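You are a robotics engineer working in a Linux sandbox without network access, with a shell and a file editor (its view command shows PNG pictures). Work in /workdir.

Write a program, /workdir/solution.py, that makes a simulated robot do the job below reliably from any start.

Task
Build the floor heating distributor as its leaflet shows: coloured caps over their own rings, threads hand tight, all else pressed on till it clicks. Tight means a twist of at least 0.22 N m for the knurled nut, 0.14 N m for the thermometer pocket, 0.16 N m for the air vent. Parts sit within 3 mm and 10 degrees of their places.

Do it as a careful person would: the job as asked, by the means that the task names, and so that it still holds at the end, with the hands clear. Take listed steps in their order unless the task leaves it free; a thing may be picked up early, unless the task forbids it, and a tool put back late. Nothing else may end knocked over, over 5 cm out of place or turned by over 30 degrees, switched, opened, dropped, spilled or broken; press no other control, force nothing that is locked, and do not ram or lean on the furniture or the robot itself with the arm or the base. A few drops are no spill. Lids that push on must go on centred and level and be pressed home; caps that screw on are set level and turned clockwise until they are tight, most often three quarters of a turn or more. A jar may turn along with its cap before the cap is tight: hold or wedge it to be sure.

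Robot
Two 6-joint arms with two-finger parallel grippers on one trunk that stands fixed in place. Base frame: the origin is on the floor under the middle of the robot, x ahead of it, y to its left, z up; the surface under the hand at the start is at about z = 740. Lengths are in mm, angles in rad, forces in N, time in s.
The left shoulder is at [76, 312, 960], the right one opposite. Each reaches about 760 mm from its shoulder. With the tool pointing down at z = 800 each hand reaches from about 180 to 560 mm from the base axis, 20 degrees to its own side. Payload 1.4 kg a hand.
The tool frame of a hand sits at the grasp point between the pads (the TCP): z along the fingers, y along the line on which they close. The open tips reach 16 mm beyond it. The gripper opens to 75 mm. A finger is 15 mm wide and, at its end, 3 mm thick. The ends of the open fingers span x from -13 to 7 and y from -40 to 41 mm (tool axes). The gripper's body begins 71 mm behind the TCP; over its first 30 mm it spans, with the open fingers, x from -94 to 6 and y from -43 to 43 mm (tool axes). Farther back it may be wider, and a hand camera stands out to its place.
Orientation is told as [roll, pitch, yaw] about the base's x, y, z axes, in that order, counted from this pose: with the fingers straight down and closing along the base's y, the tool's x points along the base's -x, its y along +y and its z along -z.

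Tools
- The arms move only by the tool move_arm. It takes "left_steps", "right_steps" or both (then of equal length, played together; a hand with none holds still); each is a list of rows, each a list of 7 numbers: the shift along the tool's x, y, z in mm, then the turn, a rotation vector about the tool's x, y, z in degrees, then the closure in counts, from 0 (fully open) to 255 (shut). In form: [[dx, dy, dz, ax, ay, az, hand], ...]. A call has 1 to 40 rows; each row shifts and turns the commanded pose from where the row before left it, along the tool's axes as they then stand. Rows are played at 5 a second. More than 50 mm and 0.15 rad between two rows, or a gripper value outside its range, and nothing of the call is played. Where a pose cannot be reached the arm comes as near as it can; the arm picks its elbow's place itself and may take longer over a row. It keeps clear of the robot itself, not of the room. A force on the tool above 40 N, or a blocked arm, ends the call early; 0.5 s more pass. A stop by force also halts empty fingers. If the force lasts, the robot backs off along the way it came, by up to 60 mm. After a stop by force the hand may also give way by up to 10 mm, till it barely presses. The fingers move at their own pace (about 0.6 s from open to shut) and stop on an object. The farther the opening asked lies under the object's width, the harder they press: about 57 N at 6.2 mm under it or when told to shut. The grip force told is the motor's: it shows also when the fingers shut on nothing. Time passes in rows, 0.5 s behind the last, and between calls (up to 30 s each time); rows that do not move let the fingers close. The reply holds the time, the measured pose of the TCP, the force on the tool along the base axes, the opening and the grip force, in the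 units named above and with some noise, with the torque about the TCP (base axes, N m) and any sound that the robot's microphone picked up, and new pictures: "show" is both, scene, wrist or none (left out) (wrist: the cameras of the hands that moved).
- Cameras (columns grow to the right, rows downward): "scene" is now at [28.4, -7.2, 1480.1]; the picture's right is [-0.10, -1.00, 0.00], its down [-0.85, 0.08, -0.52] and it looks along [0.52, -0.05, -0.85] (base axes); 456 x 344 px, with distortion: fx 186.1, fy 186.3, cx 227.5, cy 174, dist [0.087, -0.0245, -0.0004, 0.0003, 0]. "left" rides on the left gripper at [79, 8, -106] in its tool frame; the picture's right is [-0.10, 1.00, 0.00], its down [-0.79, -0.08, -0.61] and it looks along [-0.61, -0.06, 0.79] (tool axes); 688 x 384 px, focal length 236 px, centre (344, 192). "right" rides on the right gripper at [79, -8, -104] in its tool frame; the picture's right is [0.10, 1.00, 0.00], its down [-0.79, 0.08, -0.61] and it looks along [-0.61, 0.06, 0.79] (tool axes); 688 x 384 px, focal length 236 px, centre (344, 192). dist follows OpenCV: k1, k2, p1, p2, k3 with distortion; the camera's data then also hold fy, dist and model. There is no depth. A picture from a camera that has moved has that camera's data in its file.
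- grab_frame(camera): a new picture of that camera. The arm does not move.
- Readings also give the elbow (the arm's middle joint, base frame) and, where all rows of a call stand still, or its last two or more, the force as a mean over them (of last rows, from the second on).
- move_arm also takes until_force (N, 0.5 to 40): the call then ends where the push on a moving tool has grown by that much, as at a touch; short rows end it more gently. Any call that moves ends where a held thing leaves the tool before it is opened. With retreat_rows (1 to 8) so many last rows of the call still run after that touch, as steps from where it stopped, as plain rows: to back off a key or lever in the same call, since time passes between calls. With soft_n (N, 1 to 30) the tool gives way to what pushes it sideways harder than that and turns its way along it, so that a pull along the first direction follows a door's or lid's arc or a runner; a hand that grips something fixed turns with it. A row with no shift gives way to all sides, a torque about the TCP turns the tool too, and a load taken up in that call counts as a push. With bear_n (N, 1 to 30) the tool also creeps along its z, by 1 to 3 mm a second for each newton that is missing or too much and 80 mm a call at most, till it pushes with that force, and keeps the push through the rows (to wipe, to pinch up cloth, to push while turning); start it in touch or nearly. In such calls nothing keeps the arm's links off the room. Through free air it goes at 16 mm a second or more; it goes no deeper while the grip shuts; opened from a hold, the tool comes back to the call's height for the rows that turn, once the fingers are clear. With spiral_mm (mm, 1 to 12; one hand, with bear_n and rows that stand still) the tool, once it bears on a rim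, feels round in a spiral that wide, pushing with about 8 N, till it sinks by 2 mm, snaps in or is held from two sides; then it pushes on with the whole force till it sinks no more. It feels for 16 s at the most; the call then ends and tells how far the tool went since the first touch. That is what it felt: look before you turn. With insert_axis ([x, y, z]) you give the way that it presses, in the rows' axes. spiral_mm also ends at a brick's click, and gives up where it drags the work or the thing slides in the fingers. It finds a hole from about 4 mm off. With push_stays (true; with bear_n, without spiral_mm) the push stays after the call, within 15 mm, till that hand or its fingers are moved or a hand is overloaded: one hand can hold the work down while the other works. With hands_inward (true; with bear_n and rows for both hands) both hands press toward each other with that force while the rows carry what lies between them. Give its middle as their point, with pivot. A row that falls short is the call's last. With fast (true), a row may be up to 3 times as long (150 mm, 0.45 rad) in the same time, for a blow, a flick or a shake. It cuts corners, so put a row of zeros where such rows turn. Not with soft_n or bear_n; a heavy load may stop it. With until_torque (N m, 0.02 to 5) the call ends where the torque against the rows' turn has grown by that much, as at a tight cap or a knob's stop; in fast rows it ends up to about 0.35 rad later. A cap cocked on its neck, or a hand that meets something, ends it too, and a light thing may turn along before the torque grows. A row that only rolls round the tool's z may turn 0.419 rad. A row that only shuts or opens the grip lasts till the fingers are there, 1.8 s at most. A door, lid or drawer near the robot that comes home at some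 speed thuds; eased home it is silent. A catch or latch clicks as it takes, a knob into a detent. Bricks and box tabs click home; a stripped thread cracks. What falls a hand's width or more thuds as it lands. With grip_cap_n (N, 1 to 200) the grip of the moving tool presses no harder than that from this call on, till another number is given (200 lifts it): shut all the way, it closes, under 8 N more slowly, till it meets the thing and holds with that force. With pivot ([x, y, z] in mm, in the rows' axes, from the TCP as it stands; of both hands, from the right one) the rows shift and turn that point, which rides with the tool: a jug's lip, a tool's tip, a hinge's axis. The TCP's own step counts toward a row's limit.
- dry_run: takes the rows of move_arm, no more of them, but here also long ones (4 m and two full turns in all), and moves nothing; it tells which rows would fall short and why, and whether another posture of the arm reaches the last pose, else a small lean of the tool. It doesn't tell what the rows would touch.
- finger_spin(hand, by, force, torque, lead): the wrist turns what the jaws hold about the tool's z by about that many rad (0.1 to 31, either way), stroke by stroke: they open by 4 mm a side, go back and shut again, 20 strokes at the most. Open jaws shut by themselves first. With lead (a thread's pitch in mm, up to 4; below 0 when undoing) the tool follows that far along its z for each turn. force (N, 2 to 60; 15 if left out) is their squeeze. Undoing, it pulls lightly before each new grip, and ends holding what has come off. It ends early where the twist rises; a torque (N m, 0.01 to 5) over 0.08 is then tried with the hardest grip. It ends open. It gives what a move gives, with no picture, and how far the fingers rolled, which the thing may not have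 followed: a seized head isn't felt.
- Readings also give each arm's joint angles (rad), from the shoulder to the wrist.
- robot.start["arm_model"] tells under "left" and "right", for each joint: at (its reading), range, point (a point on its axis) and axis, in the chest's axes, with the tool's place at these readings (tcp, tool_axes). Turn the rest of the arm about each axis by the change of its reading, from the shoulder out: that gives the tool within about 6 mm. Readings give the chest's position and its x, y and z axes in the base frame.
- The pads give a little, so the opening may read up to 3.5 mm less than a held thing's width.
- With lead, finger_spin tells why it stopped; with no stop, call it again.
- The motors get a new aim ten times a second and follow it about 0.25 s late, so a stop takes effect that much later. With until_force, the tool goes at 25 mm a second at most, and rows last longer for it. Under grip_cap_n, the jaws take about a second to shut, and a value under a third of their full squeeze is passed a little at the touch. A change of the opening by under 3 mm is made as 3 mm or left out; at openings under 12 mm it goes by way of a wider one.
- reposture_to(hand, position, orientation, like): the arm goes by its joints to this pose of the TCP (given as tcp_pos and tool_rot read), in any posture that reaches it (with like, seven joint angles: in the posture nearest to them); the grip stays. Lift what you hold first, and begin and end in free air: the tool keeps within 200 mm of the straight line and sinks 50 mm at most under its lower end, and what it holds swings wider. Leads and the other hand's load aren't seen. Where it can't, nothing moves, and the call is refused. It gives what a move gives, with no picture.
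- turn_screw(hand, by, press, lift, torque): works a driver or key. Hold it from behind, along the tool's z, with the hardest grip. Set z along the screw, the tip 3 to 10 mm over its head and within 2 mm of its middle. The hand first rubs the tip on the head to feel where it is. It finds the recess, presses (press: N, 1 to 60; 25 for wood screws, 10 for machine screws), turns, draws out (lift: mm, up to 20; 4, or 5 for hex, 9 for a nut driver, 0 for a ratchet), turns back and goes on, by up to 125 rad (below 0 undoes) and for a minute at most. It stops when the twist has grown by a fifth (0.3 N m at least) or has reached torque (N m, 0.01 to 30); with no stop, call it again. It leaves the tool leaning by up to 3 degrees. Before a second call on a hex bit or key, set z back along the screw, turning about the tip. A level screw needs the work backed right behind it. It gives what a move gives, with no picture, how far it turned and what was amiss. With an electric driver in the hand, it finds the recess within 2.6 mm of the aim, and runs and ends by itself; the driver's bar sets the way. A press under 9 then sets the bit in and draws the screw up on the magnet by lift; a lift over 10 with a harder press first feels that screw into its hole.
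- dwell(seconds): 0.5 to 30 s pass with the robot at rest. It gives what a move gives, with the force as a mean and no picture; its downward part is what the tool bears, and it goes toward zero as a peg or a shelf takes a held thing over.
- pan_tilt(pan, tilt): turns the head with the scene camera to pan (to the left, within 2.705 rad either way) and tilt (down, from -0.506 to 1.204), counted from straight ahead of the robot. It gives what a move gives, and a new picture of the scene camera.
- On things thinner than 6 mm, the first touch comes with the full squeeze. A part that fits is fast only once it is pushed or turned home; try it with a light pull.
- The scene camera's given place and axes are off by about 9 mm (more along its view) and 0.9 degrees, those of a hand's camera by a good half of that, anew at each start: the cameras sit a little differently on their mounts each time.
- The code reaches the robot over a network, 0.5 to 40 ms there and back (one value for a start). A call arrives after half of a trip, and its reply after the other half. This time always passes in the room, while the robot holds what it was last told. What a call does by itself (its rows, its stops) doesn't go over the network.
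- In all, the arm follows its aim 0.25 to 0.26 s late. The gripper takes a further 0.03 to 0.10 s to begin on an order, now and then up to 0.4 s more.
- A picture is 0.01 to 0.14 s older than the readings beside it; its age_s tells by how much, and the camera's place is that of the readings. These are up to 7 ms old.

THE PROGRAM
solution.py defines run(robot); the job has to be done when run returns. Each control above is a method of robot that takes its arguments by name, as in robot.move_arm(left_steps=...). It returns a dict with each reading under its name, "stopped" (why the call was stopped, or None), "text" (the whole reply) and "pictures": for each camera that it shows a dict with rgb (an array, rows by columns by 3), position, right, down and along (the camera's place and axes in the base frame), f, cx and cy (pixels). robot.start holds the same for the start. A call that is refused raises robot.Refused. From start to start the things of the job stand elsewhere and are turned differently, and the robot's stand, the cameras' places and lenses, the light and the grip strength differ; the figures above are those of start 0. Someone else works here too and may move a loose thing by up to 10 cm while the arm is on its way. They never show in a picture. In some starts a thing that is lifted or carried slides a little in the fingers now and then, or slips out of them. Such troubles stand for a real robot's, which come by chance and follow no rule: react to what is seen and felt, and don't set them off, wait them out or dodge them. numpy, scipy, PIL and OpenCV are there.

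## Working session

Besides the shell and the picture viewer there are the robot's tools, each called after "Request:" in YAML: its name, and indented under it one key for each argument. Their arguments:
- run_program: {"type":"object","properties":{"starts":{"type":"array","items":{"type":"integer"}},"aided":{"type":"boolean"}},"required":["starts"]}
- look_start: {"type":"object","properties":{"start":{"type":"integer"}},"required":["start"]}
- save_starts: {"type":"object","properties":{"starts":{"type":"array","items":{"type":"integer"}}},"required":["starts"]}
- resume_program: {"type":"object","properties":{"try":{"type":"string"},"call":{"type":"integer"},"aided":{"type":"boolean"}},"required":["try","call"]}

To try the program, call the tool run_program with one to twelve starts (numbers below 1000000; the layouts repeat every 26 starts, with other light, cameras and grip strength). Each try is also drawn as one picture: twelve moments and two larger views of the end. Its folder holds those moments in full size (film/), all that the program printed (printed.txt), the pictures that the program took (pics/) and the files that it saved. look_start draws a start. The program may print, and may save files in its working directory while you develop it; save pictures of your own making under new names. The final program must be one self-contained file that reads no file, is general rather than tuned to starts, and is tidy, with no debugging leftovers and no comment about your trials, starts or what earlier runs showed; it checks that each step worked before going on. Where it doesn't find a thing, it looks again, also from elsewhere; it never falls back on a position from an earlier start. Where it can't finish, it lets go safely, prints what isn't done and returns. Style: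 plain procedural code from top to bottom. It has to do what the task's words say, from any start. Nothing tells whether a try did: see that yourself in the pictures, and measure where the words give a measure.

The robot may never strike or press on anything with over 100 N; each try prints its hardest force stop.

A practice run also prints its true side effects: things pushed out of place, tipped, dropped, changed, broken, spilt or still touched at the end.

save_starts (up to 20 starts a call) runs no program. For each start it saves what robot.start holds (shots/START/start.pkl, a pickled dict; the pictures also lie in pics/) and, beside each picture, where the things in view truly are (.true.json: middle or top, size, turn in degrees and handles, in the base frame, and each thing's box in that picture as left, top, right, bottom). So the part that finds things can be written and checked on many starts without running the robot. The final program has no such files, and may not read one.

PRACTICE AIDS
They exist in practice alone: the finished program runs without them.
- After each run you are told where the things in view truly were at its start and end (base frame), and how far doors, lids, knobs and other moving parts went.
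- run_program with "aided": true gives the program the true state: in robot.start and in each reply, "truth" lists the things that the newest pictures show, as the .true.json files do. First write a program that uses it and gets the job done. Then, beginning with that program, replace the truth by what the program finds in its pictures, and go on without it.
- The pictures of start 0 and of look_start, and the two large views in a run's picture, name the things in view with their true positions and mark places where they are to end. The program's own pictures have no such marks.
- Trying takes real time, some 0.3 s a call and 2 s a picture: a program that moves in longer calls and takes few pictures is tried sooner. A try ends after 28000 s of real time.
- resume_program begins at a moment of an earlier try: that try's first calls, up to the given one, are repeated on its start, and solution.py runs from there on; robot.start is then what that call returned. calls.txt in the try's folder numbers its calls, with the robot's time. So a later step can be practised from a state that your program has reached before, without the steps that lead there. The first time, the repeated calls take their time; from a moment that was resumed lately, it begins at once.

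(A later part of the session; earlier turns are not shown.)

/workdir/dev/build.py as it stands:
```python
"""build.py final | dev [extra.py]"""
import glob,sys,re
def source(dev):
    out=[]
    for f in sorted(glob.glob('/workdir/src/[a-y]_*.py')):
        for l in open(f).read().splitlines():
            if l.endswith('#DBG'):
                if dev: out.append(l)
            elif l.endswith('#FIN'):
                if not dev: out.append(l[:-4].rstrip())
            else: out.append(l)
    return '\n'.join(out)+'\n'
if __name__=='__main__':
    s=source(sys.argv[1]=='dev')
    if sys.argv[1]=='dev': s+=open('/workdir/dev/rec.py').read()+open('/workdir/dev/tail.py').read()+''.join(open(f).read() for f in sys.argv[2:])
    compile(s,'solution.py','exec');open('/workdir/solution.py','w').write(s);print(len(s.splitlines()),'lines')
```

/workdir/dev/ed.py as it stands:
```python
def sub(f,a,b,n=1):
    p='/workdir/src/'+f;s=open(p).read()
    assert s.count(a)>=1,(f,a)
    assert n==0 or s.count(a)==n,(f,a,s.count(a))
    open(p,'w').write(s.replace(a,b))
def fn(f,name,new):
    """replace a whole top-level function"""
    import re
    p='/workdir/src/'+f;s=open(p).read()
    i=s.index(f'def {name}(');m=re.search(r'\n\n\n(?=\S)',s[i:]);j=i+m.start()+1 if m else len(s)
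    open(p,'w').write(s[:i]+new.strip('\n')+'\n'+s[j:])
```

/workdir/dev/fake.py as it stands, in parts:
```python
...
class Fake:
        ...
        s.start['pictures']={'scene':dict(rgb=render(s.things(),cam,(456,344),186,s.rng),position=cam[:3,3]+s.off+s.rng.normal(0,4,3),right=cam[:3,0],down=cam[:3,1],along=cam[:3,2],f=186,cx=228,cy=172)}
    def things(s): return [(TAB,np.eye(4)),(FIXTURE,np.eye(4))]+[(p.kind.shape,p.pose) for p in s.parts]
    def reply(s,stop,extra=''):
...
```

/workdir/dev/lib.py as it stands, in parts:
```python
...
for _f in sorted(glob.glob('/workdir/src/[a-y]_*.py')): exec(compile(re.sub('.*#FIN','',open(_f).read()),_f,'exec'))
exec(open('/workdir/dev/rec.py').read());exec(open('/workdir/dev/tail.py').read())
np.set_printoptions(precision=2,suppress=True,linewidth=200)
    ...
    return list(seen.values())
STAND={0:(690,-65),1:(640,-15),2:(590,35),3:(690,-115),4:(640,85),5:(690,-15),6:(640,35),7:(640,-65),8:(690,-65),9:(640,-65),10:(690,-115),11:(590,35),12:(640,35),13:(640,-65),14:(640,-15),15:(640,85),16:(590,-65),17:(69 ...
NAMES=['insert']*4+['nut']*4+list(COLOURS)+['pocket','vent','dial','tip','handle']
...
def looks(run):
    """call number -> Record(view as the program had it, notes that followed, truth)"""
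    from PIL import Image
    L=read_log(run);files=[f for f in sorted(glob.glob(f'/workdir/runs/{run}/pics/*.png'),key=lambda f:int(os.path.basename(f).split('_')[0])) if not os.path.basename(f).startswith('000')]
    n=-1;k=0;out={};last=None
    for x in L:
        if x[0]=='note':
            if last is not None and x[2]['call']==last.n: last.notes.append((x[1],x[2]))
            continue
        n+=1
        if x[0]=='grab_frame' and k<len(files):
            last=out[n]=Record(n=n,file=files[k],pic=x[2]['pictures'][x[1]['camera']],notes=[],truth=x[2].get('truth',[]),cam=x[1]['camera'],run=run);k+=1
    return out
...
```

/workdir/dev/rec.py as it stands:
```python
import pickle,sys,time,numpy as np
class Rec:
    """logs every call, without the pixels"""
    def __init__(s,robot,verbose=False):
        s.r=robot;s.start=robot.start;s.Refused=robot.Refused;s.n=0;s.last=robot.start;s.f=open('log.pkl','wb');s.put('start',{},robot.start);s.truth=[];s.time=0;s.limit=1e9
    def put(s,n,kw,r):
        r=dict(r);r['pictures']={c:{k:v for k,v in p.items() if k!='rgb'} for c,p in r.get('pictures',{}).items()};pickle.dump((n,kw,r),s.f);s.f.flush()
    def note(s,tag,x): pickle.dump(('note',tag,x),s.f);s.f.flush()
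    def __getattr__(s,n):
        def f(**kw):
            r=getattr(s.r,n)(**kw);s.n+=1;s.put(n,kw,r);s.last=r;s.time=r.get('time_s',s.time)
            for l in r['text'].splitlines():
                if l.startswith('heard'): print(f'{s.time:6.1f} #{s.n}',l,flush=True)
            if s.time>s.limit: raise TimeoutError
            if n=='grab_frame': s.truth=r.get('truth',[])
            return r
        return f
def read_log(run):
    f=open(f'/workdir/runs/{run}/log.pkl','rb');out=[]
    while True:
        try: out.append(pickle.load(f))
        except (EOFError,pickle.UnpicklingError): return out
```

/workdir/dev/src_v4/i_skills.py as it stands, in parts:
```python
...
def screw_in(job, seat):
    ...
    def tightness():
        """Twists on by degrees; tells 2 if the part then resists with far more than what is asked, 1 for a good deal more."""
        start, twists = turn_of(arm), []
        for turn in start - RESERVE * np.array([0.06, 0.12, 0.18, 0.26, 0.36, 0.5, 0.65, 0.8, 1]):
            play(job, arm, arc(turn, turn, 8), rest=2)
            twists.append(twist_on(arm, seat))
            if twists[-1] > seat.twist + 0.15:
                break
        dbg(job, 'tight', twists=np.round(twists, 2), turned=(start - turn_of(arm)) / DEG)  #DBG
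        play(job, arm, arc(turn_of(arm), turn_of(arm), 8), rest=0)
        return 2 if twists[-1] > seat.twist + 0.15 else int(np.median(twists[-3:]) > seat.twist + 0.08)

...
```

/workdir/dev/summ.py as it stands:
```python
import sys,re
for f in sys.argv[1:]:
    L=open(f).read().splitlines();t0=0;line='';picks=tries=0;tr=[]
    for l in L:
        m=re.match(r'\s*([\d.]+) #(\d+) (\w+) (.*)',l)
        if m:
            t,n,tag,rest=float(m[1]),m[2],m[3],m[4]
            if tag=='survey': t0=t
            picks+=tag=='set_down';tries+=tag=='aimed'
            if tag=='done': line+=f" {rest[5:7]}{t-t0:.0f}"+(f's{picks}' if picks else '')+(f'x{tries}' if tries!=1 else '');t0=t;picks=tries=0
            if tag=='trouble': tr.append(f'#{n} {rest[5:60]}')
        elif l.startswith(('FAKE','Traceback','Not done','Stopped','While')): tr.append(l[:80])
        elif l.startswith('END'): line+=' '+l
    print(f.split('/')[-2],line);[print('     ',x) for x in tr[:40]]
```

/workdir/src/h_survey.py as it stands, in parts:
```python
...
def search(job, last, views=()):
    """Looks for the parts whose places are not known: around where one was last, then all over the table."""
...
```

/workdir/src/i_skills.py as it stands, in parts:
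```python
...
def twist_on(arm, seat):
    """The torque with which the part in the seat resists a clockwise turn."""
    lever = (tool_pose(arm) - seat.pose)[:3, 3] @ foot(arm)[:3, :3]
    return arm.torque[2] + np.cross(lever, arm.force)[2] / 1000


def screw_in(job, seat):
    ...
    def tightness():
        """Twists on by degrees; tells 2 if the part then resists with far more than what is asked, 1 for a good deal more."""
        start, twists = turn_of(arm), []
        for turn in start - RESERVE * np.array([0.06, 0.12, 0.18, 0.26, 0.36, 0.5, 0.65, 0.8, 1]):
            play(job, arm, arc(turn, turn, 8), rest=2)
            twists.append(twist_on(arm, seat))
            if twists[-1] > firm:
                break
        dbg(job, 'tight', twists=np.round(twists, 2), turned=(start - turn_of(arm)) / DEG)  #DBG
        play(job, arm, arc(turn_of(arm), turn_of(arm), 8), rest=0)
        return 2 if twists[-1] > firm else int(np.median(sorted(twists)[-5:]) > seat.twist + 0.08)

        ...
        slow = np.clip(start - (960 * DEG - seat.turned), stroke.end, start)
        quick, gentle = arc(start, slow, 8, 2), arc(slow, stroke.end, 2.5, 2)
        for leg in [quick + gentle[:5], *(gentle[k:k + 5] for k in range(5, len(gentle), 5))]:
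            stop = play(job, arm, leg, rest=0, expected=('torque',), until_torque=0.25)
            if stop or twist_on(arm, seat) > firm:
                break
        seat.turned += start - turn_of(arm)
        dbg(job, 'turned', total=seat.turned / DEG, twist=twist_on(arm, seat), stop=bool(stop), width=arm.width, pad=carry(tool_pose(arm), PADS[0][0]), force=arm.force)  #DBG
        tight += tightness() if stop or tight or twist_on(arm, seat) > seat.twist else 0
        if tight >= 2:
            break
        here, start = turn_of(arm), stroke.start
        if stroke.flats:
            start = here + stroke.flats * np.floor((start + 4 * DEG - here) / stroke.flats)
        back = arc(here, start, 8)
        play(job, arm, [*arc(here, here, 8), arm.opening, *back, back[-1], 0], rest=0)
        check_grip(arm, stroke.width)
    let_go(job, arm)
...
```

```bash
cd /workdir; cat > /tmp/e3.py <<'EOF'
import sys; sys.path.insert(0,'/workdir/dev')
from ed import *
sub('i_skills.py','np.median(sorted(twists)[-5:])','np.median(twists[-3:])')
sub('i_skills.py','''        tight += tightness() if stop or tight or twist_on(arm, seat) > seat.twist else 0
''','''        if stop or tight or twist_on(arm, seat) > seat.twist:
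            tight += int(twist_on(arm, seat) > firm) + tightness()
''')
p='/workdir/dev/fake.py';s=open(p).read()
s=s.replace("    def things(s):","    def pan_tilt(s,pan,tilt): return s.start\n    def things(s):");open(p,'w').write(s)
p='/workdir/dev/lib.py';s=open(p).read()
s=s.replace("24:(640,35)}","23:(590,-65),24:(640,35),25:(640,-15)}").replace("if x[0]=='grab_frame' and k<len(files):","if x[0]=='pan_tilt': k+=1\n        if x[0]=='grab_frame' and k<len(files):");open(p,'w').write(s)
EOF
python3 /tmp/e3.py; sed -n '/^def screw_in/,$p' src/i_skills.py; cd dev; (OMP_NUM_THREADS=1 timeout 550 python3 fake.py 0 &  OMP_NUM_THREADS=1 timeout 550 python3 fake.py 2; wait); tail -3 /tmp/fake0/out.txt /tmp/fake2/out.txt; python3 summ.py /tmp/fake0/out.txt /tmp/fake2/out.txt
```

```text
def screw_in(job, seat):
    """Turns the part in the seat clockwise, stroke by stroke, till it is tight."""
    stroke, axis = choose_stroke(job, seat), seat.pose[:3, 3]
    arm, point, firm = stroke.arm, carry(stroke.tool, PADS[0][0]), 1.6 * seat.twist + 0.07
    dbg(job, 'stroke', arm=arm.name, start=stroke.start / DEG, end=stroke.end / DEG, tool=stroke.tool, gain=stroke.gain)  #DBG

    def arc(a, b, pace, force=0):
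        turns = np.linspace(a, b, int(np.ceil(abs(b - a) / (pace * DEG) + 0.01)) + 1)[1:]
        return [pushing(arm, turned(stroke.tool, axis, turn * EZ), np.r_[axis[:2], point[2]], force) for turn in turns]

    def tightness():
        """Twists on by degrees; tells 2 if the part then resists with far more than what is asked, 1 for a good deal more."""
        start, twists = turn_of(arm), []
        for turn in start - RESERVE * np.array([0.06, 0.12, 0.18, 0.26, 0.36, 0.5, 0.65, 0.8, 1]):
            play(job, arm, arc(turn, turn, 8), rest=2)
            twists.append(twist_on(arm, seat))
            if twists[-1] > firm:
                break
        dbg(job, 'tight', twists=np.round(twists, 2), turned=(start - turn_of(arm)) / DEG)  #DBG
        play(job, arm, arc(turn_of(arm), turn_of(arm), 8), rest=0)
        return 2 if twists[-1] > firm else int(np.median(twists[-3:]) > seat.twist + 0.08)

    grip_in_seat(job, arm, seat, turned(stroke.tool, axis, (stroke.start + stroke.end) / 2 * EZ), stroke.width, stroke.opening)
    tight = 0
    for _ in range(int(1800 * DEG / (stroke.start - stroke.end)) + 3):
        start = turn_of(arm)
        slow = np.clip(start - (960 * DEG - seat.turned), stroke.end, start)
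        quick, gentle = arc(start, slow, 8, 2), arc(slow, stroke.end, 2.5, 2)
        for leg in [quick + gentle[:5], *(gentle[k:k + 5] for k in range(5, len(gentle), 5))]:
            stop = play(job, arm, leg, rest=0, expected=('torque',), until_torque=0.25)
            if stop or twist_on(arm, seat) > firm:
                break
        seat.turned += start - turn_of(arm)
        dbg(job, 'turned', total=seat.turned / DEG, twist=twist_on(arm, seat), stop=bool(stop), width=arm.width, pad=carry(tool_pose(arm), PADS[0][0]), force=arm.force)  #DBG
        if stop or tight or twist_on(arm, seat) > seat.twist:
            tight += int(twist_on(arm, seat) > firm) + tightness()
        if tight >= 2:
            break
        here, start = turn_of(arm), stroke.start
        if stroke.flats:
            start = here + stroke.flats * np.floor((start + 4 * DEG - here) / stroke.flats)
        back = arc(here, start, 8)
        play(job, arm, [*arc(here, here, 8), arm.opening, *back, back[-1], 0], rest=0)
        check_grip(arm, stroke.width)
    let_go(job, arm)
    seat.done = check_seat(job, arm, seat) < 2.2 and tight > 0
fake0  in40 in42x2 in65s1 in78s1x2 nu251s1 nu222 nu209 nu181 re41 ye46 gr34 bl31 po200 ve199s1 di43 ti51 ha65s1 END 1869.6 real 70 cpu 70
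fake2  in41 in30 in33 in66s1 nu191 nu195 nu241 nu198 re46x2 ye34 gr34 bl38 po197 ve163 di40 ti53 ha64s1 END 1731.3 real 62 cpu 61tail: option used in invalid context -- 3
```

```bash
cd /workdir; python3 - <<'EOF'
import re,glob,numpy as np
D={}
for f in glob.glob('runs/0[12][089]_*/out.txt'):
    for l in open(f):
        m=re.search(r'check_seat kind=(\w+)',l)
        if m: k=m[1]
        m=re.search(r'turned total=([-\d.]+) twist=([-\d.]+)',l)
        if m and float(m[1])<960: D.setdefault(k,[]).append(float(m[2]))
for k,v in D.items(): print(k,len(v),np.percentile(v,[1,50,90,99,100]).round(2))
EOF
python3 dev/build.py dev
```

```text
vent 231 [-0.04  0.06  0.09  0.15  0.16]
nut 716 [-0.04  0.06  0.11  0.14  0.17]
pocket 312 [-0.02  0.06  0.1   0.14  0.17]
2094 lines
```

Request:
run_program:
  starts: [36,37,38,39,40,41,42,44,45,46,47,49]
  aided: true

```text
start 36: the program ran to its end; ended at 1932 s after 1051 calls; force stops 0; side effects: none; picture: runs/021_start36/film.png
truly, at the start (base frame, mm): valve insert middle [471.0, 42.0, 770.0], turned -42.0 degrees; valve insert middle [577.0, 210.0, 779.0], turned -161.0 degrees; valve insert middle [584.0, 412.0, 770.0], turned -10.0 degrees; valve insert middle [492.0, 106.0, 770.0], turned -136.0 degrees; knurled nut middle [557.0, -435.0, 758.0], turned -90.0 degrees; knurled nut middle [465.0, -475.0, 749.0], turned 94.0 degrees; knurled nut middle [522.0, -514.0, 755.0], turned -124.0 degrees; knurled nut middle [651.0, -498.0, 758.0], turned -168.0 degrees; red valve cap middle [423.0, -139.0, 751.0], turned -52.0 degrees; yellow valve cap middle [392.0, 166.0, 751.0], turned -146.0 degrees; green valve cap middle [569.0, -367.0, 760.0], turned -140.0 degrees; blue valve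 cap middle [501.0, -90.0, 751.0], turned -117.0 degrees; thermometer pocket middle [704.0, 287.0, 762.0], turned 71.0 degrees; dial thermometer middle [634.0, 218.0, 771.0], turned 63.0 degrees; air vent middle [661.0, -346.0, 765.0], turned -122.0 degrees; vent cap middle [467.0, -205.0, 748.0], turned -60.0 degrees
truly, at the end (base frame, mm): valve insert middle [690.0, -22.0, 825.0], turned -60.0 degrees; valve insert middle [690.0, -84.0, 825.0], turned -160.0 degrees; knurled nut middle [691.0, -22.0, 818.0], turned -52.0 degrees; knurled nut middle [690.0, -146.0, 818.0], turned 113.0 degrees; knurled nut middle [690.0, -208.0, 818.0], turned 133.0 degrees; knurled nut middle [690.0, -84.0, 818.0], turned -134.0 degrees; red valve cap middle [690.0, -22.0, 853.0], turned -65.0 degrees; yellow valve cap middle [690.0, -84.0, 853.0], turned -179.0 degrees; green valve cap middle [690.0, -146.0, 853.0], turned -119.0 degrees; blue valve cap middle [690.0, -208.0, 853.0], turned -134.0 degrees; thermometer pocket middle [691.0, 40.0, 798.0], turned 65.0 degrees; dial thermometer middle [691.0, 40.0, 811.0], turned 4.0 degrees; air vent middle [690.0, -270.0, 827.0], turned -166.0 degrees; vent cap middle [690.0, -270.0, 858.0], turned -71.0 degrees; butterfly handle middle [691.0, 103.0, 821.0], turned 90.0 degrees; yellow t-shirt middle [441.0, 618.0, 772.0], its own corners (two of the hem, then the upper outer ends) [[445.0, 539.0, 741.0], [437.0, 611.0, 741.0], [539.0, 667.0, 741.0], [364.0, 563.0, 741.0]], the middle of its top edge [463.0, 702.0, 745.0], 20% lying open

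start 37: the program ran to its end; ended at 1694 s after 849 calls; force stops 0; side effects: none; picture: runs/021_start37/film.png
truly, at the start (base frame, mm): valve insert middle [487.0, 532.0, 770.0], turned 169.0 degrees; valve insert middle [491.0, 368.0, 779.0], turned 20.0 degrees; valve insert middle [365.0, 239.0, 770.0], turned 111.0 degrees; valve insert middle [371.0, 351.0, 770.0], turned -178.0 degrees; knurled nut middle [483.0, -366.0, 758.0], turned 91.0 degrees; knurled nut middle [371.0, -398.0, 749.0], turned -86.0 degrees; knurled nut middle [508.0, -272.0, 758.0], turned 106.0 degrees; knurled nut middle [554.0, -382.0, 758.0], turned -56.0 degrees; red valve cap middle [385.0, 129.0, 751.0], turned 135.0 degrees; yellow valve cap middle [564.0, 379.0, 760.0], turned 55.0 degrees; green valve cap middle [374.0, -83.0, 751.0], turned 152.0 degrees; blue valve cap middle [347.0, 49.0, 751.0], turned -104.0 degrees; thermometer pocket middle [401.0, 330.0, 751.0], turned 40.0 degrees; dial thermometer middle [441.0, 165.0, 771.0], turned -172.0 degrees; air vent middle [392.0, -349.0, 756.0], turned 70.0 degrees; vent cap middle [442.0, -147.0, 757.0], turned -171.0 degrees
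truly, at the end (base frame, mm): valve insert middle [590.0, 128.0, 825.0], turned 119.0 degrees; valve insert middle [590.0, 65.0, 825.0], turned -3.0 degrees; valve insert middle [591.0, 4.0, 825.0], turned 82.0 degrees; knurled nut middle [590.0, 128.0, 818.0], turned 137.0 degrees; knurled nut middle [591.0, -58.0, 818.0], turned -102.0 degrees; knurled nut middle [590.0, 66.0, 818.0], turned 130.0 degrees; knurled nut middle [591.0, 4.0, 818.0], turned -27.0 degrees; red valve cap middle [590.0, 128.0, 853.0], turned 143.0 degrees; yellow valve cap middle [590.0, 65.0, 853.0], turned 68.0 degrees; green valve cap middle [591.0, 4.0, 853.0], turned 148.0 degrees; blue valve cap middle [591.0, -59.0, 853.0], turned -127.0 degrees; thermometer pocket middle [590.0, 190.0, 798.0], turned 144.0 degrees; dial thermometer middle [590.0, 190.0, 811.0], turned 89.0 degrees; air vent middle [591.0, -120.0, 827.0], turned -154.0 degrees; vent cap middle [591.0, -120.0, 858.0], turned -175.0 degrees; butterfly handle middle [590.0, 253.0, 821.0], turned -88.0 degrees

start 38: the program ran to its end; ended at 1861 s after 977 calls; force stops 0; side effects: none; picture: runs/021_start38/film.png
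truly, at the start (base frame, mm): valve insert middle [449.0, 340.0, 770.0], turned -38.0 degrees; valve insert middle [527.0, 215.0, 779.0], turned -165.0 degrees; valve insert middle [561.0, 556.0, 770.0], turned -41.0 degrees; valve insert middle [655.0, 449.0, 779.0], turned -15.0 degrees; knurled nut middle [549.0, -345.0, 758.0], turned 171.0 degrees; knurled nut middle [473.0, -387.0, 754.0], turned 138.0 degrees; knurled nut middle [581.0, -266.0, 758.0], turned -180.0 degrees; knurled nut middle [443.0, -292.0, 749.0], turned 34.0 degrees; red valve cap middle [413.0, -7.0, 751.0], turned 49.0 degrees; yellow valve cap middle [625.0, 334.0, 760.0], turned 161.0 degrees; green valve cap middle [421.0, -81.0, 751.0], turned -86.0 degrees; blue valve cap middle [495.0, 120.0, 760.0], turned -40.0 degrees; thermometer pocket middle [420.0, 277.0, 753.0], turned 139.0 degrees; dial thermometer middle [511.0, 317.0, 771.0], turned 53.0 degrees; air vent middle [518.0, -272.0, 765.0], turned 74.0 degrees; vent cap middle [449.0, -154.0, 748.0], turned 30.0 degrees
truly, at the end (base frame, mm): valve insert middle [639.0, 66.0, 825.0], turned -180.0 degrees; valve insert middle [639.0, 128.0, 825.0], turned -84.0 degrees; valve insert middle [638.0, 4.0, 825.0], turned -50.0 degrees; knurled nut middle [639.0, 66.0, 818.0], turned -155.0 degrees; knurled nut middle [639.0, 128.0, 818.0], turned -110.0 degrees; knurled nut middle [639.0, -58.0, 818.0], turned -168.0 degrees; knurled nut middle [639.0, 4.0, 818.0], turned 55.0 degrees; red valve cap middle [639.0, 128.0, 853.0], turned 79.0 degrees; yellow valve cap middle [639.0, 66.0, 853.0], turned 155.0 degrees; green valve cap middle [638.0, 4.0, 853.0], turned -88.0 degrees; blue valve cap middle [638.0, -58.0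, 853.0], turned -58.0 degrees; thermometer pocket middle [639.0, 190.0, 798.0], turned 76.0 degrees; dial thermometer middle [639.0, 190.0, 811.0], turned 60.0 degrees; air vent middle [638.0, -120.0, 827.0], turned 178.0 degrees; butterfly handle middle [639.0, 253.0, 821.0], turned -88.0 degrees; steel cup middle [180.0, -670.0, 779.0], turned 0.0 degrees

start 39: the program ran to its end; ended at 1856 s after 982 calls; force stops 2, the hardest at 40 N; side effects: none; picture: runs/021_start39/film.png
truly, at the start (base frame, mm): valve insert middle [431.0, 321.0, 770.0], turned 4.0 degrees; valve insert middle [509.0, 82.0, 779.0], turned 60.0 degrees; valve insert middle [446.0, 384.0, 770.0], turned -15.0 degrees; valve insert middle [457.0, 68.0, 770.0], turned -69.0 degrees; knurled nut middle [411.0, -438.0, 749.0], turned -124.0 degrees; knurled nut middle [490.0, -391.0, 758.0], turned -26.0 degrees; knurled nut middle [574.0, -385.0, 758.0], turned -90.0 degrees; knurled nut middle [488.0, -497.0, 755.0], turned -164.0 degrees; red valve cap middle [536.0, 14.0, 760.0], turned 179.0 degrees; yellow valve cap middle [650.0, 305.0, 760.0], turned -157.0 degrees; green valve cap middle [505.0, -185.0, 760.0], turned -163.0 degrees; blue valve cap middle [468.0, -19.0, 757.0], turned 56.0 degrees; thermometer pocket middle [526.0, 230.0, 762.0], turned 139.0 degrees; dial thermometer middle [461.0, 241.0, 762.0], turned 44.0 degrees; air vent middle [590.0, -443.0, 765.0], turned 166.0 degrees; vent cap middle [443.0, -328.0, 748.0], turned 122.0 degrees
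truly, at the end (base frame, mm): valve insert middle [639.0, 28.0, 825.0], turned -25.0 degrees; valve insert middle [638.0, -96.0, 825.0], turned 37.0 degrees; valve insert middle [639.0, -34.0, 825.0], turned -91.0 degrees; knurled nut middle [638.0, -158.0, 818.0], turned -92.0 degrees; knurled nut middle [638.0, -96.0, 818.0], turned -9.0 degrees; knurled nut middle [639.0, 28.0, 818.0], turned -49.0 degrees; knurled nut middle [639.0, -34.0, 818.0], turned -118.0 degrees; red valve cap middle [639.0, 28.0, 853.0], turned -176.0 degrees; yellow valve cap middle [639.0, -34.0, 853.0], turned -122.0 degrees; green valve cap middle [638.0, -96.0, 853.0], turned -159.0 degrees; blue valve cap middle [639.0, -158.0, 853.0], turned 71.0 degrees; thermometer pocket middle [639.0, 90.0, 798.0], turned 69.0 degrees; dial thermometer middle [639.0, 90.0, 811.0], turned 28.0 degrees; air vent middle [638.0, -220.0, 827.0], turned 175.0 degrees; butterfly handle middle [639.0, 153.0, 821.0], turned -88.0 degrees; yellow t-shirt middle [391.0, 668.0, 772.0], its own corners (two of the hem, then the upper outer ends) [[395.0, 589.0, 741.0], [387.0, 661.0, 741.0], [489.0, 717.0, 741.0], [314.0, 613.0, 741.0]], the middle of its top edge [413.0, 752.0, 745.0], 20% lying open

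start 40: the program ran to its end; ended at 1822 s after 968 calls; force stops 0; side effects: none; picture: runs/021_start40/film.png
truly, at the start (base frame, mm): valve insert middle [616.0, 469.0, 770.0], turned 23.0 degrees; valve insert middle [639.0, 276.0, 779.0], turned -106.0 degrees; valve insert middle [427.0, 319.0, 770.0], turned 176.0 degrees; valve insert middle [589.0, 516.0, 770.0], turned -85.0 degrees; knurled nut middle [421.0, -351.0, 749.0], turned -1.0 degrees; knurled nut middle [541.0, -424.0, 758.0], turned -121.0 degrees; knurled nut middle [574.0, -335.0, 758.0], turned -90.0 degrees; knurled nut middle [607.0, -434.0, 758.0], turned 37.0 degrees; red valve cap middle [363.0, -16.0, 751.0], turned -157.0 degrees; yellow valve cap middle [368.0, 173.0, 751.0], turned -131.0 degrees; green valve cap middle [433.0, -130.0, 751.0], turned 161.0 degrees; blue valve cap middle [481.0, 55.0, 760.0], turned 152.0 degrees; thermometer pocket middle [624.0, 328.0, 762.0], turned 124.0 degrees; dial thermometer middle [446.0, 427.0, 762.0], turned -75.0 degrees; air vent middle [506.0, -351.0, 765.0], turned 155.0 degrees; vent cap middle [504.0, -175.0, 757.0], turned 126.0 degrees
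truly, at the end (base frame, mm): valve insert middle [639.0, 16.0, 825.0], turned -124.0 degrees; valve insert middle [638.0, -46.0, 825.0], turned 140.0 degrees; valve insert middle [639.0, 78.0, 825.0], turned -130.0 degrees; knurled nut middle [639.0, 16.0, 818.0], turned 23.0 degrees; knurled nut middle [639.0, 78.0, 818.0], turned -88.0 degrees; knurled nut middle [638.0, -108.0, 818.0], turned -73.0 degrees; knurled nut middle [638.0, -46.0, 818.0], turned 52.0 degrees; red valve cap middle [639.0, 78.0, 853.0], turned -131.0 degrees; yellow valve cap middle [639.0, 16.0, 853.0], turned -161.0 degrees; green valve cap middle [638.0, -46.0, 853.0], turned 159.0 degrees; blue valve cap middle [638.0, -108.0, 853.0], turned 128.0 degrees; thermometer pocket middle [639.0, 140.0, 798.0], turned 75.0 degrees; dial thermometer middle [639.0, 140.0, 811.0], turned -106.0 degrees; air vent middle [638.0, -170.0, 827.0], turned -147.0 degrees; butterfly handle middle [639.0, 203.0, 821.0], turned -90.0 degrees; steel cup middle [180.0, -720.0, 779.0], turned 0.0 degrees

start 41: the program ran to its end; ended at 1820 s after 941 calls; force stops 0; side effects: none; picture: runs/021_start41/film.png
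truly, at the start (base frame, mm): valve insert middle [528.0, 597.0, 770.0], turned 101.0 degrees; valve insert middle [418.0, 475.0, 770.0], turned 117.0 degrees; valve insert middle [420.0, 341.0, 770.0], turned 115.0 degrees; knurled nut middle [425.0, -346.0, 749.0], turned -142.0 degrees; knurled nut middle [568.0, -241.0, 758.0], turned 166.0 degrees; knurled nut middle [608.0, -120.0, 758.0], turned -178.0 degrees; knurled nut middle [587.0, -324.0, 758.0], turned -33.0 degrees; red valve cap middle [386.0, 184.0, 751.0], turned 1.0 degrees; yellow valve cap middle [535.0, 267.0, 760.0], turned 167.0 degrees; green valve cap middle [335.0, -43.0, 751.0], turned -106.0 degrees; blue valve cap middle [382.0, 94.0, 751.0], turned 145.0 degrees; thermometer pocket middle [668.0, 461.0, 762.0], turned -4.0 degrees; dial thermometer middle [440.0, 399.0, 762.0], turned 28.0 degrees; air vent middle [453.0, -229.0, 756.0], turned -118.0 degrees; vent cap middle [406.0, -158.0, 748.0], turned -175.0 degrees; butterfly handle middle [425.0, -74.0, 749.0], turned -119.0 degrees
truly, at the end (base frame, mm): valve insert middle [640.0, -8.0, 825.0], turned 87.0 degrees; valve insert middle [640.0, 116.0, 825.0], turned -86.0 degrees; valve insert middle [639.0, 178.0, 825.0], turned 81.0 degrees; valve insert middle [639.0, 54.0, 825.0], turned 143.0 degrees; knurled nut middle [639.0, 178.0, 818.0], turned -62.0 degrees; knurled nut middle [640.0, 116.0, 818.0], turned -117.0 degrees; knurled nut middle [640.0, -8.0, 818.0], turned 165.0 degrees; knurled nut middle [640.0, 54.0, 818.0], turned -20.0 degrees; red valve cap middle [639.0, 178.0, 853.0], turned 11.0 degrees; yellow valve cap middle [640.0, 116.0, 853.0], turned 91.0 degrees; green valve cap middle [639.0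, 54.0, 853.0], turned -74.0 degrees; blue valve cap middle [640.0, -8.0, 853.0], turned 118.0 degrees; thermometer pocket middle [639.0, 240.0, 798.0], turned 50.0 degrees; dial thermometer middle [639.0, 240.0, 811.0], turned 8.0 degrees; air vent middle [640.0, -70.0, 827.0], turned -149.0 degrees; butterfly handle middle [639.0, 303.0, 821.0], turned -89.0 degrees

start 42: the program ran to its end; ended at 1937 s after 1041 calls; force stops 0; side effects: none; picture: runs/021_start42/film.png
truly, at the start (base frame, mm): valve insert middle [439.0, 403.0, 779.0], turned -29.0 degrees; valve insert middle [601.0, 381.0, 779.0], turned -15.0 degrees; valve insert middle [389.0, 319.0, 770.0], turned 105.0 degrees; valve insert middle [528.0, 441.0, 770.0], turned 147.0 degrees; knurled nut middle [297.0, -376.0, 749.0], turned 12.0 degrees; knurled nut middle [364.0, -477.0, 749.0], turned 12.0 degrees; knurled nut middle [446.0, -384.0, 758.0], turned -14.0 degrees; knurled nut middle [532.0, -496.0, 756.0], turned 75.0 degrees; red valve cap middle [320.0, -13.0, 751.0], turned 13.0 degrees; yellow valve cap middle [387.0, 143.0, 751.0], turned -166.0 degrees; green valve cap middle [379.0, -166.0, 751.0], turned -176.0 degrees; blue valve cap middle [467.0, 31.0, 760.0], turned 165.0 degrees; thermometer pocket middle [555.0, 233.0, 762.0], turned 22.0 degrees; dial thermometer middle [552.0, 302.0, 771.0], turned 108.0 degrees; air vent middle [437.0, -533.0, 756.0], turned -92.0 degrees; vent cap middle [308.0, -323.0, 748.0], turned -150.0 degrees
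truly, at the end (base frame, mm): valve insert middle [589.0, 28.0, 825.0], turned -50.0 degrees; valve insert middle [589.0, -96.0, 825.0], turned 60.0 degrees; valve insert middle [588.0, -34.0, 825.0], turned 92.0 degrees; knurled nut middle [589.0, -34.0, 818.0], turned 131.0 degrees; knurled nut middle [589.0, -96.0, 818.0], turned 13.0 degrees; knurled nut middle [589.0, -158.0, 818.0], turned 96.0 degrees; knurled nut middle [589.0, 28.0, 818.0], turned -169.0 degrees; red valve cap middle [589.0, 28.0, 853.0], turned 56.0 degrees; yellow valve cap middle [588.0, -34.0, 853.0], turned 166.0 degrees; green valve cap middle [589.0, -96.0, 853.0], turned 176.0 degrees; blue valve cap middle [589.0, -158.0, 853.0], turned 140.0 degrees; thermometer pocket middle [589.0, 90.0, 798.0], turned 70.0 degrees; dial thermometer middle [589.0, 90.0, 811.0], turned 90.0 degrees; air vent middle [589.0, -220.0, 827.0], turned -71.0 degrees; vent cap middle [589.0, -220.0, 858.0], turned -40.0 degrees; butterfly handle middle [589.0, 153.0, 821.0], turned 90.0 degrees

start 44: the program ran to its end; ended at 1732 s after 920 calls; force stops 1, the hardest at 40 N; side effects: none; picture: runs/021_start44/film.png
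truly, at the start (base frame, mm): valve insert middle [580.0, 380.0, 779.0], turned 19.0 degrees; valve insert middle [409.0, 475.0, 770.0], turned 179.0 degrees; valve insert middle [591.0, 553.0, 779.0], turned 147.0 degrees; valve insert middle [451.0, 398.0, 779.0], turned -134.0 degrees; knurled nut middle [457.0, -235.0, 758.0], turned -90.0 degrees; knurled nut middle [340.0, -282.0, 749.0], turned -59.0 degrees; knurled nut middle [504.0, -293.0, 758.0], turned -148.0 degrees; knurled nut middle [558.0, -303.0, 758.0], turned -92.0 degrees; red valve cap middle [393.0, 32.0, 751.0], turned -108.0 degrees; yellow valve cap middle [384.0, 275.0, 751.0], turned 56.0 degrees; green valve cap middle [309.0, 0.0, 751.0], turned -102.0 degrees; blue valve cap middle [424.0, 122.0, 759.0], turned -48.0 degrees; thermometer pocket middle [443.0, 581.0, 753.0], turned 118.0 degrees; air vent middle [407.0, -252.0, 756.0], turned -97.0 degrees; vent cap middle [498.0, -137.0, 757.0], turned 59.0 degrees; butterfly handle middle [466.0, -61.0, 758.0], turned -27.0 degrees
truly, at the end (base frame, mm): valve insert middle [589.0, 178.0, 825.0], turned -7.0 degrees; valve insert middle [589.0, -8.0, 825.0], turned -57.0 degrees; valve insert middle [589.0, 53.0, 825.0], turned 91.0 degrees; valve insert middle [588.0, 115.0, 825.0], turned -170.0 degrees; knurled nut middle [589.0, 54.0, 818.0], turned -80.0 degrees; knurled nut middle [589.0, 178.0, 818.0], turned -23.0 degrees; knurled nut middle [589.0, 116.0, 818.0], turned -116.0 degrees; knurled nut middle [589.0, -8.0, 818.0], turned -76.0 degrees; red valve cap middle [589.0, 178.0, 853.0], turned -84.0 degrees; yellow valve cap middle [588.0, 115.0, 853.0], turned 62.0 degrees; green valve cap middle [589.0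, 53.0, 853.0], turned -45.0 degrees; blue valve cap middle [589.0, -8.0, 853.0], turned -155.0 degrees; thermometer pocket middle [589.0, 240.0, 798.0], turned 84.0 degrees; dial thermometer middle [589.0, 240.0, 811.0], turned 139.0 degrees; air vent middle [589.0, -70.0, 827.0], turned -147.0 degrees; vent cap middle [589.0, -70.0, 858.0], turned 94.0 degrees

start 45: the program ran to its end; ended at 1816 s after 942 calls; force stops 0; side effects: none; picture: runs/021_start45/film.png
truly, at the start (base frame, mm): valve insert middle [571.0, 395.0, 770.0], turned 42.0 degrees; valve insert middle [484.0, 291.0, 780.0], turned -87.0 degrees; valve insert middle [652.0, 351.0, 779.0], turned -135.0 degrees; valve insert middle [464.0, 36.0, 770.0], turned 64.0 degrees; knurled nut middle [401.0, -477.0, 749.0], turned -152.0 degrees; knurled nut middle [491.0, -550.0, 754.0], turned 0.0 degrees; knurled nut middle [574.0, -435.0, 758.0], turned -90.0 degrees; knurled nut middle [574.0, -502.0, 758.0], turned -90.0 degrees; red valve cap middle [435.0, -133.0, 751.0], turned -116.0 degrees; yellow valve cap middle [407.0, 28.0, 751.0], turned -18.0 degrees; green valve cap middle [467.0, -228.0, 757.0], turned 33.0 degrees; blue valve cap middle [528.0, -67.0, 760.0], turned -143.0 degrees; thermometer pocket middle [605.0, 245.0, 762.0], turned 123.0 degrees; dial thermometer middle [511.0, 214.0, 771.0], turned 133.0 degrees; air vent middle [613.0, -361.0, 765.0], turned -148.0 degrees; vent cap middle [506.0, -343.0, 757.0], turned 54.0 degrees
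truly, at the end (base frame, mm): valve insert middle [640.0, -85.0, 825.0], turned -9.0 degrees; valve insert middle [640.0, -22.0, 825.0], turned 49.0 degrees; knurled nut middle [640.0, -208.0, 818.0], turned -85.0 degrees; knurled nut middle [640.0, -22.0, 818.0], turned 94.0 degrees; knurled nut middle [640.0, -84.0, 818.0], turned -63.0 degrees; knurled nut middle [640.0, -146.0, 818.0], turned -73.0 degrees; red valve cap middle [640.0, -22.0, 853.0], turned -116.0 degrees; yellow valve cap middle [640.0, -85.0, 853.0], turned -49.0 degrees; green valve cap middle [641.0, -146.0, 853.0], turned 13.0 degrees; blue valve cap middle [640.0, -208.0, 853.0], turned -159.0 degrees; thermometer pocket middle [640.0, 40.0, 798.0], turned 63.0 degrees; dial thermometer middle [640.0, 40.0, 811.0], turned 145.0 degrees; air vent middle [641.0, -270.0, 827.0], turned 164.0 degrees; butterfly handle middle [640.0, 103.0, 821.0], turned 92.0 degrees; yellow t-shirt middle [391.0, 618.0, 772.0], its own corners (two of the hem, then the upper outer ends) [[395.0, 539.0, 741.0], [387.0, 611.0, 741.0], [489.0, 667.0, 741.0], [314.0, 563.0, 741.0]], the middle of its top edge [413.0, 702.0, 745.0], 20% lying open; steel cup middle [180.0, -820.0, 779.0], turned 0.0 degrees

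start 46: the program ran to its end; ended at 1736 s after 919 calls; force stops 0; side effects: none; picture: runs/021_start46/film.png
truly, at the start (base frame, mm): valve insert middle [432.0, 422.0, 770.0], turned -86.0 degrees; valve insert middle [587.0, 352.0, 779.0], turned -17.0 degrees; valve insert middle [613.0, 281.0, 779.0], turned -77.0 degrees; valve insert middle [557.0, 394.0, 779.0], turned 100.0 degrees; knurled nut middle [457.0, -385.0, 758.0], turned -90.0 degrees; knurled nut middle [422.0, -457.0, 755.0], turned -62.0 degrees; knurled nut middle [265.0, -390.0, 749.0], turned 12.0 degrees; knurled nut middle [554.0, -473.0, 758.0], turned 9.0 degrees; red valve cap middle [335.0, 5.0, 751.0], turned -53.0 degrees; yellow valve cap middle [348.0, 93.0, 751.0], turned -32.0 degrees; green valve cap middle [394.0, -188.0, 751.0], turned -143.0 degrees; blue valve cap middle [469.0, -119.0, 760.0], turned 90.0 degrees; thermometer pocket middle [413.0, 68.0, 753.0], turned -160.0 degrees; dial thermometer middle [562.0, 454.0, 762.0], turned 114.0 degrees; air vent middle [395.0, -388.0, 756.0], turned 107.0 degrees; vent cap middle [437.0, -289.0, 757.0], turned -164.0 degrees
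truly, at the end (base frame, mm): valve insert middle [589.0, 28.0, 825.0], turned -51.0 degrees; valve insert middle [589.0, -96.0, 825.0], turned -102.0 degrees; valve insert middle [590.0, -34.0, 825.0], turned 48.0 degrees; knurled nut middle [589.0, 28.0, 818.0], turned -55.0 degrees; knurled nut middle [589.0, -96.0, 818.0], turned -63.0 degrees; knurled nut middle [589.0, -158.0, 818.0], turned 105.0 degrees; knurled nut middle [589.0, -34.0, 818.0], turned 37.0 degrees; red valve cap middle [589.0, 28.0, 853.0], turned -25.0 degrees; yellow valve cap middle [590.0, -34.0, 853.0], turned -60.0 degrees; green valve cap middle [589.0, -96.0, 853.0], turned -138.0 degrees; blue valve cap middle [589.0, -158.0, 853.0], turned 80.0 degrees; thermometer pocket middle [590.0, 90.0, 798.0], turned 103.0 degrees; dial thermometer middle [590.0, 90.0, 811.0], turned 76.0 degrees; air vent middle [589.0, -220.0, 827.0], turned 169.0 degrees; butterfly handle middle [590.0, 153.0, 821.0], turned -87.0 degrees; yellow t-shirt middle [341.0, 668.0, 772.0], its own corners (two of the hem, then the upper outer ends) [[345.0, 589.0, 741.0], [337.0, 661.0, 741.0], [439.0, 717.0, 741.0], [264.0, 613.0, 741.0]], the middle of its top edge [363.0, 752.0, 745.0], 20% lying open

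start 47: the program ran to its end; ended at 1826 s after 948 calls; force stops 0; side effects: none; picture: runs/021_start47/film.png
truly, at the start (base frame, mm): valve insert middle [478.0, 521.0, 770.0], turned 58.0 degrees; valve insert middle [412.0, 273.0, 770.0], turned -62.0 degrees; knurled nut middle [342.0, -344.0, 749.0], turned 48.0 degrees; knurled nut middle [597.0, -400.0, 755.0], turned 96.0 degrees; knurled nut middle [365.0, -271.0, 749.0], turned -21.0 degrees; knurled nut middle [562.0, -285.0, 758.0], turned 123.0 degrees; red valve cap middle [400.0, 108.0, 751.0], turned -113.0 degrees; yellow valve cap middle [466.0, 334.0, 756.0], turned 166.0 degrees; green valve cap middle [532.0, -122.0, 760.0], turned -164.0 degrees; blue valve cap middle [420.0, 3.0, 751.0], turned -29.0 degrees; thermometer pocket middle [524.0, 555.0, 753.0], turned 131.0 degrees; dial thermometer middle [456.0, 159.0, 762.0], turned -44.0 degrees; air vent middle [575.0, -210.0, 785.0], turned -90.0 degrees; vent cap middle [453.0, -231.0, 748.0], turned -169.0 degrees; butterfly handle middle [447.0, -119.0, 749.0], turned 132.0 degrees; rice bowl middle [320.0, -700.0, 768.0], turned 0.0 degrees
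truly, at the end (base frame, mm): valve insert middle [639.0, 66.0, 825.0], turned -7.0 degrees; valve insert middle [639.0, -58.0, 825.0], turned -14.0 degrees; valve insert middle [639.0, 4.0, 825.0], turned -51.0 degrees; valve insert middle [639.0, 128.0, 825.0], turned -74.0 degrees; knurled nut middle [639.0, -58.0, 818.0], turned 127.0 degrees; knurled nut middle [639.0, 66.0, 818.0], turned -162.0 degrees; knurled nut middle [639.0, 128.0, 818.0], turned 10.0 degrees; knurled nut middle [639.0, 4.0, 818.0], turned 139.0 degrees; red valve cap middle [639.0, 128.0, 853.0], turned -98.0 degrees; yellow valve cap middle [639.0, 66.0, 853.0], turned -153.0 degrees; green valve cap middle [639.0, 4.0, 853.0], turned -154.0 degrees; blue valve cap middle [639.0, -58.0, 853.0], turned -46.0 degrees; thermometer pocket middle [639.0, 190.0, 798.0], turned 80.0 degrees; dial thermometer middle [639.0, 190.0, 811.0], turned 17.0 degrees; air vent middle [639.0, -120.0, 827.0], turned -87.0 degrees; vent cap middle [639.0, -120.0, 858.0], turned -152.0 degrees

start 49: the program ran to its end; ended at 71 s after 50 calls; force stops 0; side effects: none; picture: runs/021_start49/film.png
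truly, at the start (base frame, mm): valve insert middle [374.0, 209.0, 770.0], turned -110.0 degrees; valve insert middle [480.0, 238.0, 779.0], turned 113.0 degrees; valve insert middle [587.0, 393.0, 779.0], turned -142.0 degrees; valve insert middle [420.0, 217.0, 770.0], turned -98.0 degrees; knurled nut middle [316.0, -419.0, 749.0], turned -83.0 degrees; knurled nut middle [524.0, -398.0, 758.0], turned -147.0 degrees; knurled nut middle [375.0, -379.0, 749.0], turned 51.0 degrees; knurled nut middle [549.0, -499.0, 755.0], turned 83.0 degrees; red valve cap middle [442.0, -91.0, 760.0], turned 33.0 degrees; yellow valve cap middle [598.0, 300.0, 760.0], turned 122.0 degrees; green valve cap middle [331.0, -147.0, 751.0], turned 87.0 degrees; blue valve cap middle [440.0, -7.0, 760.0], turned 9.0 degrees; thermometer pocket middle [371.0, 145.0, 753.0], turned 0.0 degrees; dial thermometer middle [579.0, 228.0, 771.0], turned 14.0 degrees; air vent middle [525.0, -310.0, 785.0], turned -90.0 degrees; vent cap middle [318.0, -205.0, 748.0], turned -146.0 degrees
truly, at the end (base frame, mm): valve insert middle [374.0, 209.0, 770.0], turned -110.0 degrees; valve insert middle [480.0, 238.0, 779.0], turned 113.0 degrees; valve insert middle [587.0, 393.0, 779.0], turned -142.0 degrees; valve insert middle [420.0, 217.0, 770.0], turned -98.0 degrees; knurled nut middle [316.0, -419.0, 749.0], turned -83.0 degrees; knurled nut middle [524.0, -398.0, 758.0], turned -147.0 degrees; knurled nut middle [375.0, -379.0, 749.0], turned 51.0 degrees; knurled nut middle [549.0, -499.0, 755.0], turned 83.0 degrees; red valve cap middle [442.0, -91.0, 760.0], turned 33.0 degrees; yellow valve cap middle [598.0, 300.0, 760.0], turned 122.0 degrees; green valve cap middle [331.0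, -147.0, 751.0], turned 87.0 degrees; blue valve cap middle [440.0, -7.0, 760.0], turned 9.0 degrees; thermometer pocket middle [371.0, 145.0, 753.0], turned 0.0 degrees; dial thermometer middle [579.0, 228.0, 771.0], turned 14.0 degrees; air vent middle [525.0, -310.0, 785.0], turned -90.0 degrees; vent cap middle [318.0, -205.0, 748.0], turned -146.0 degrees
```

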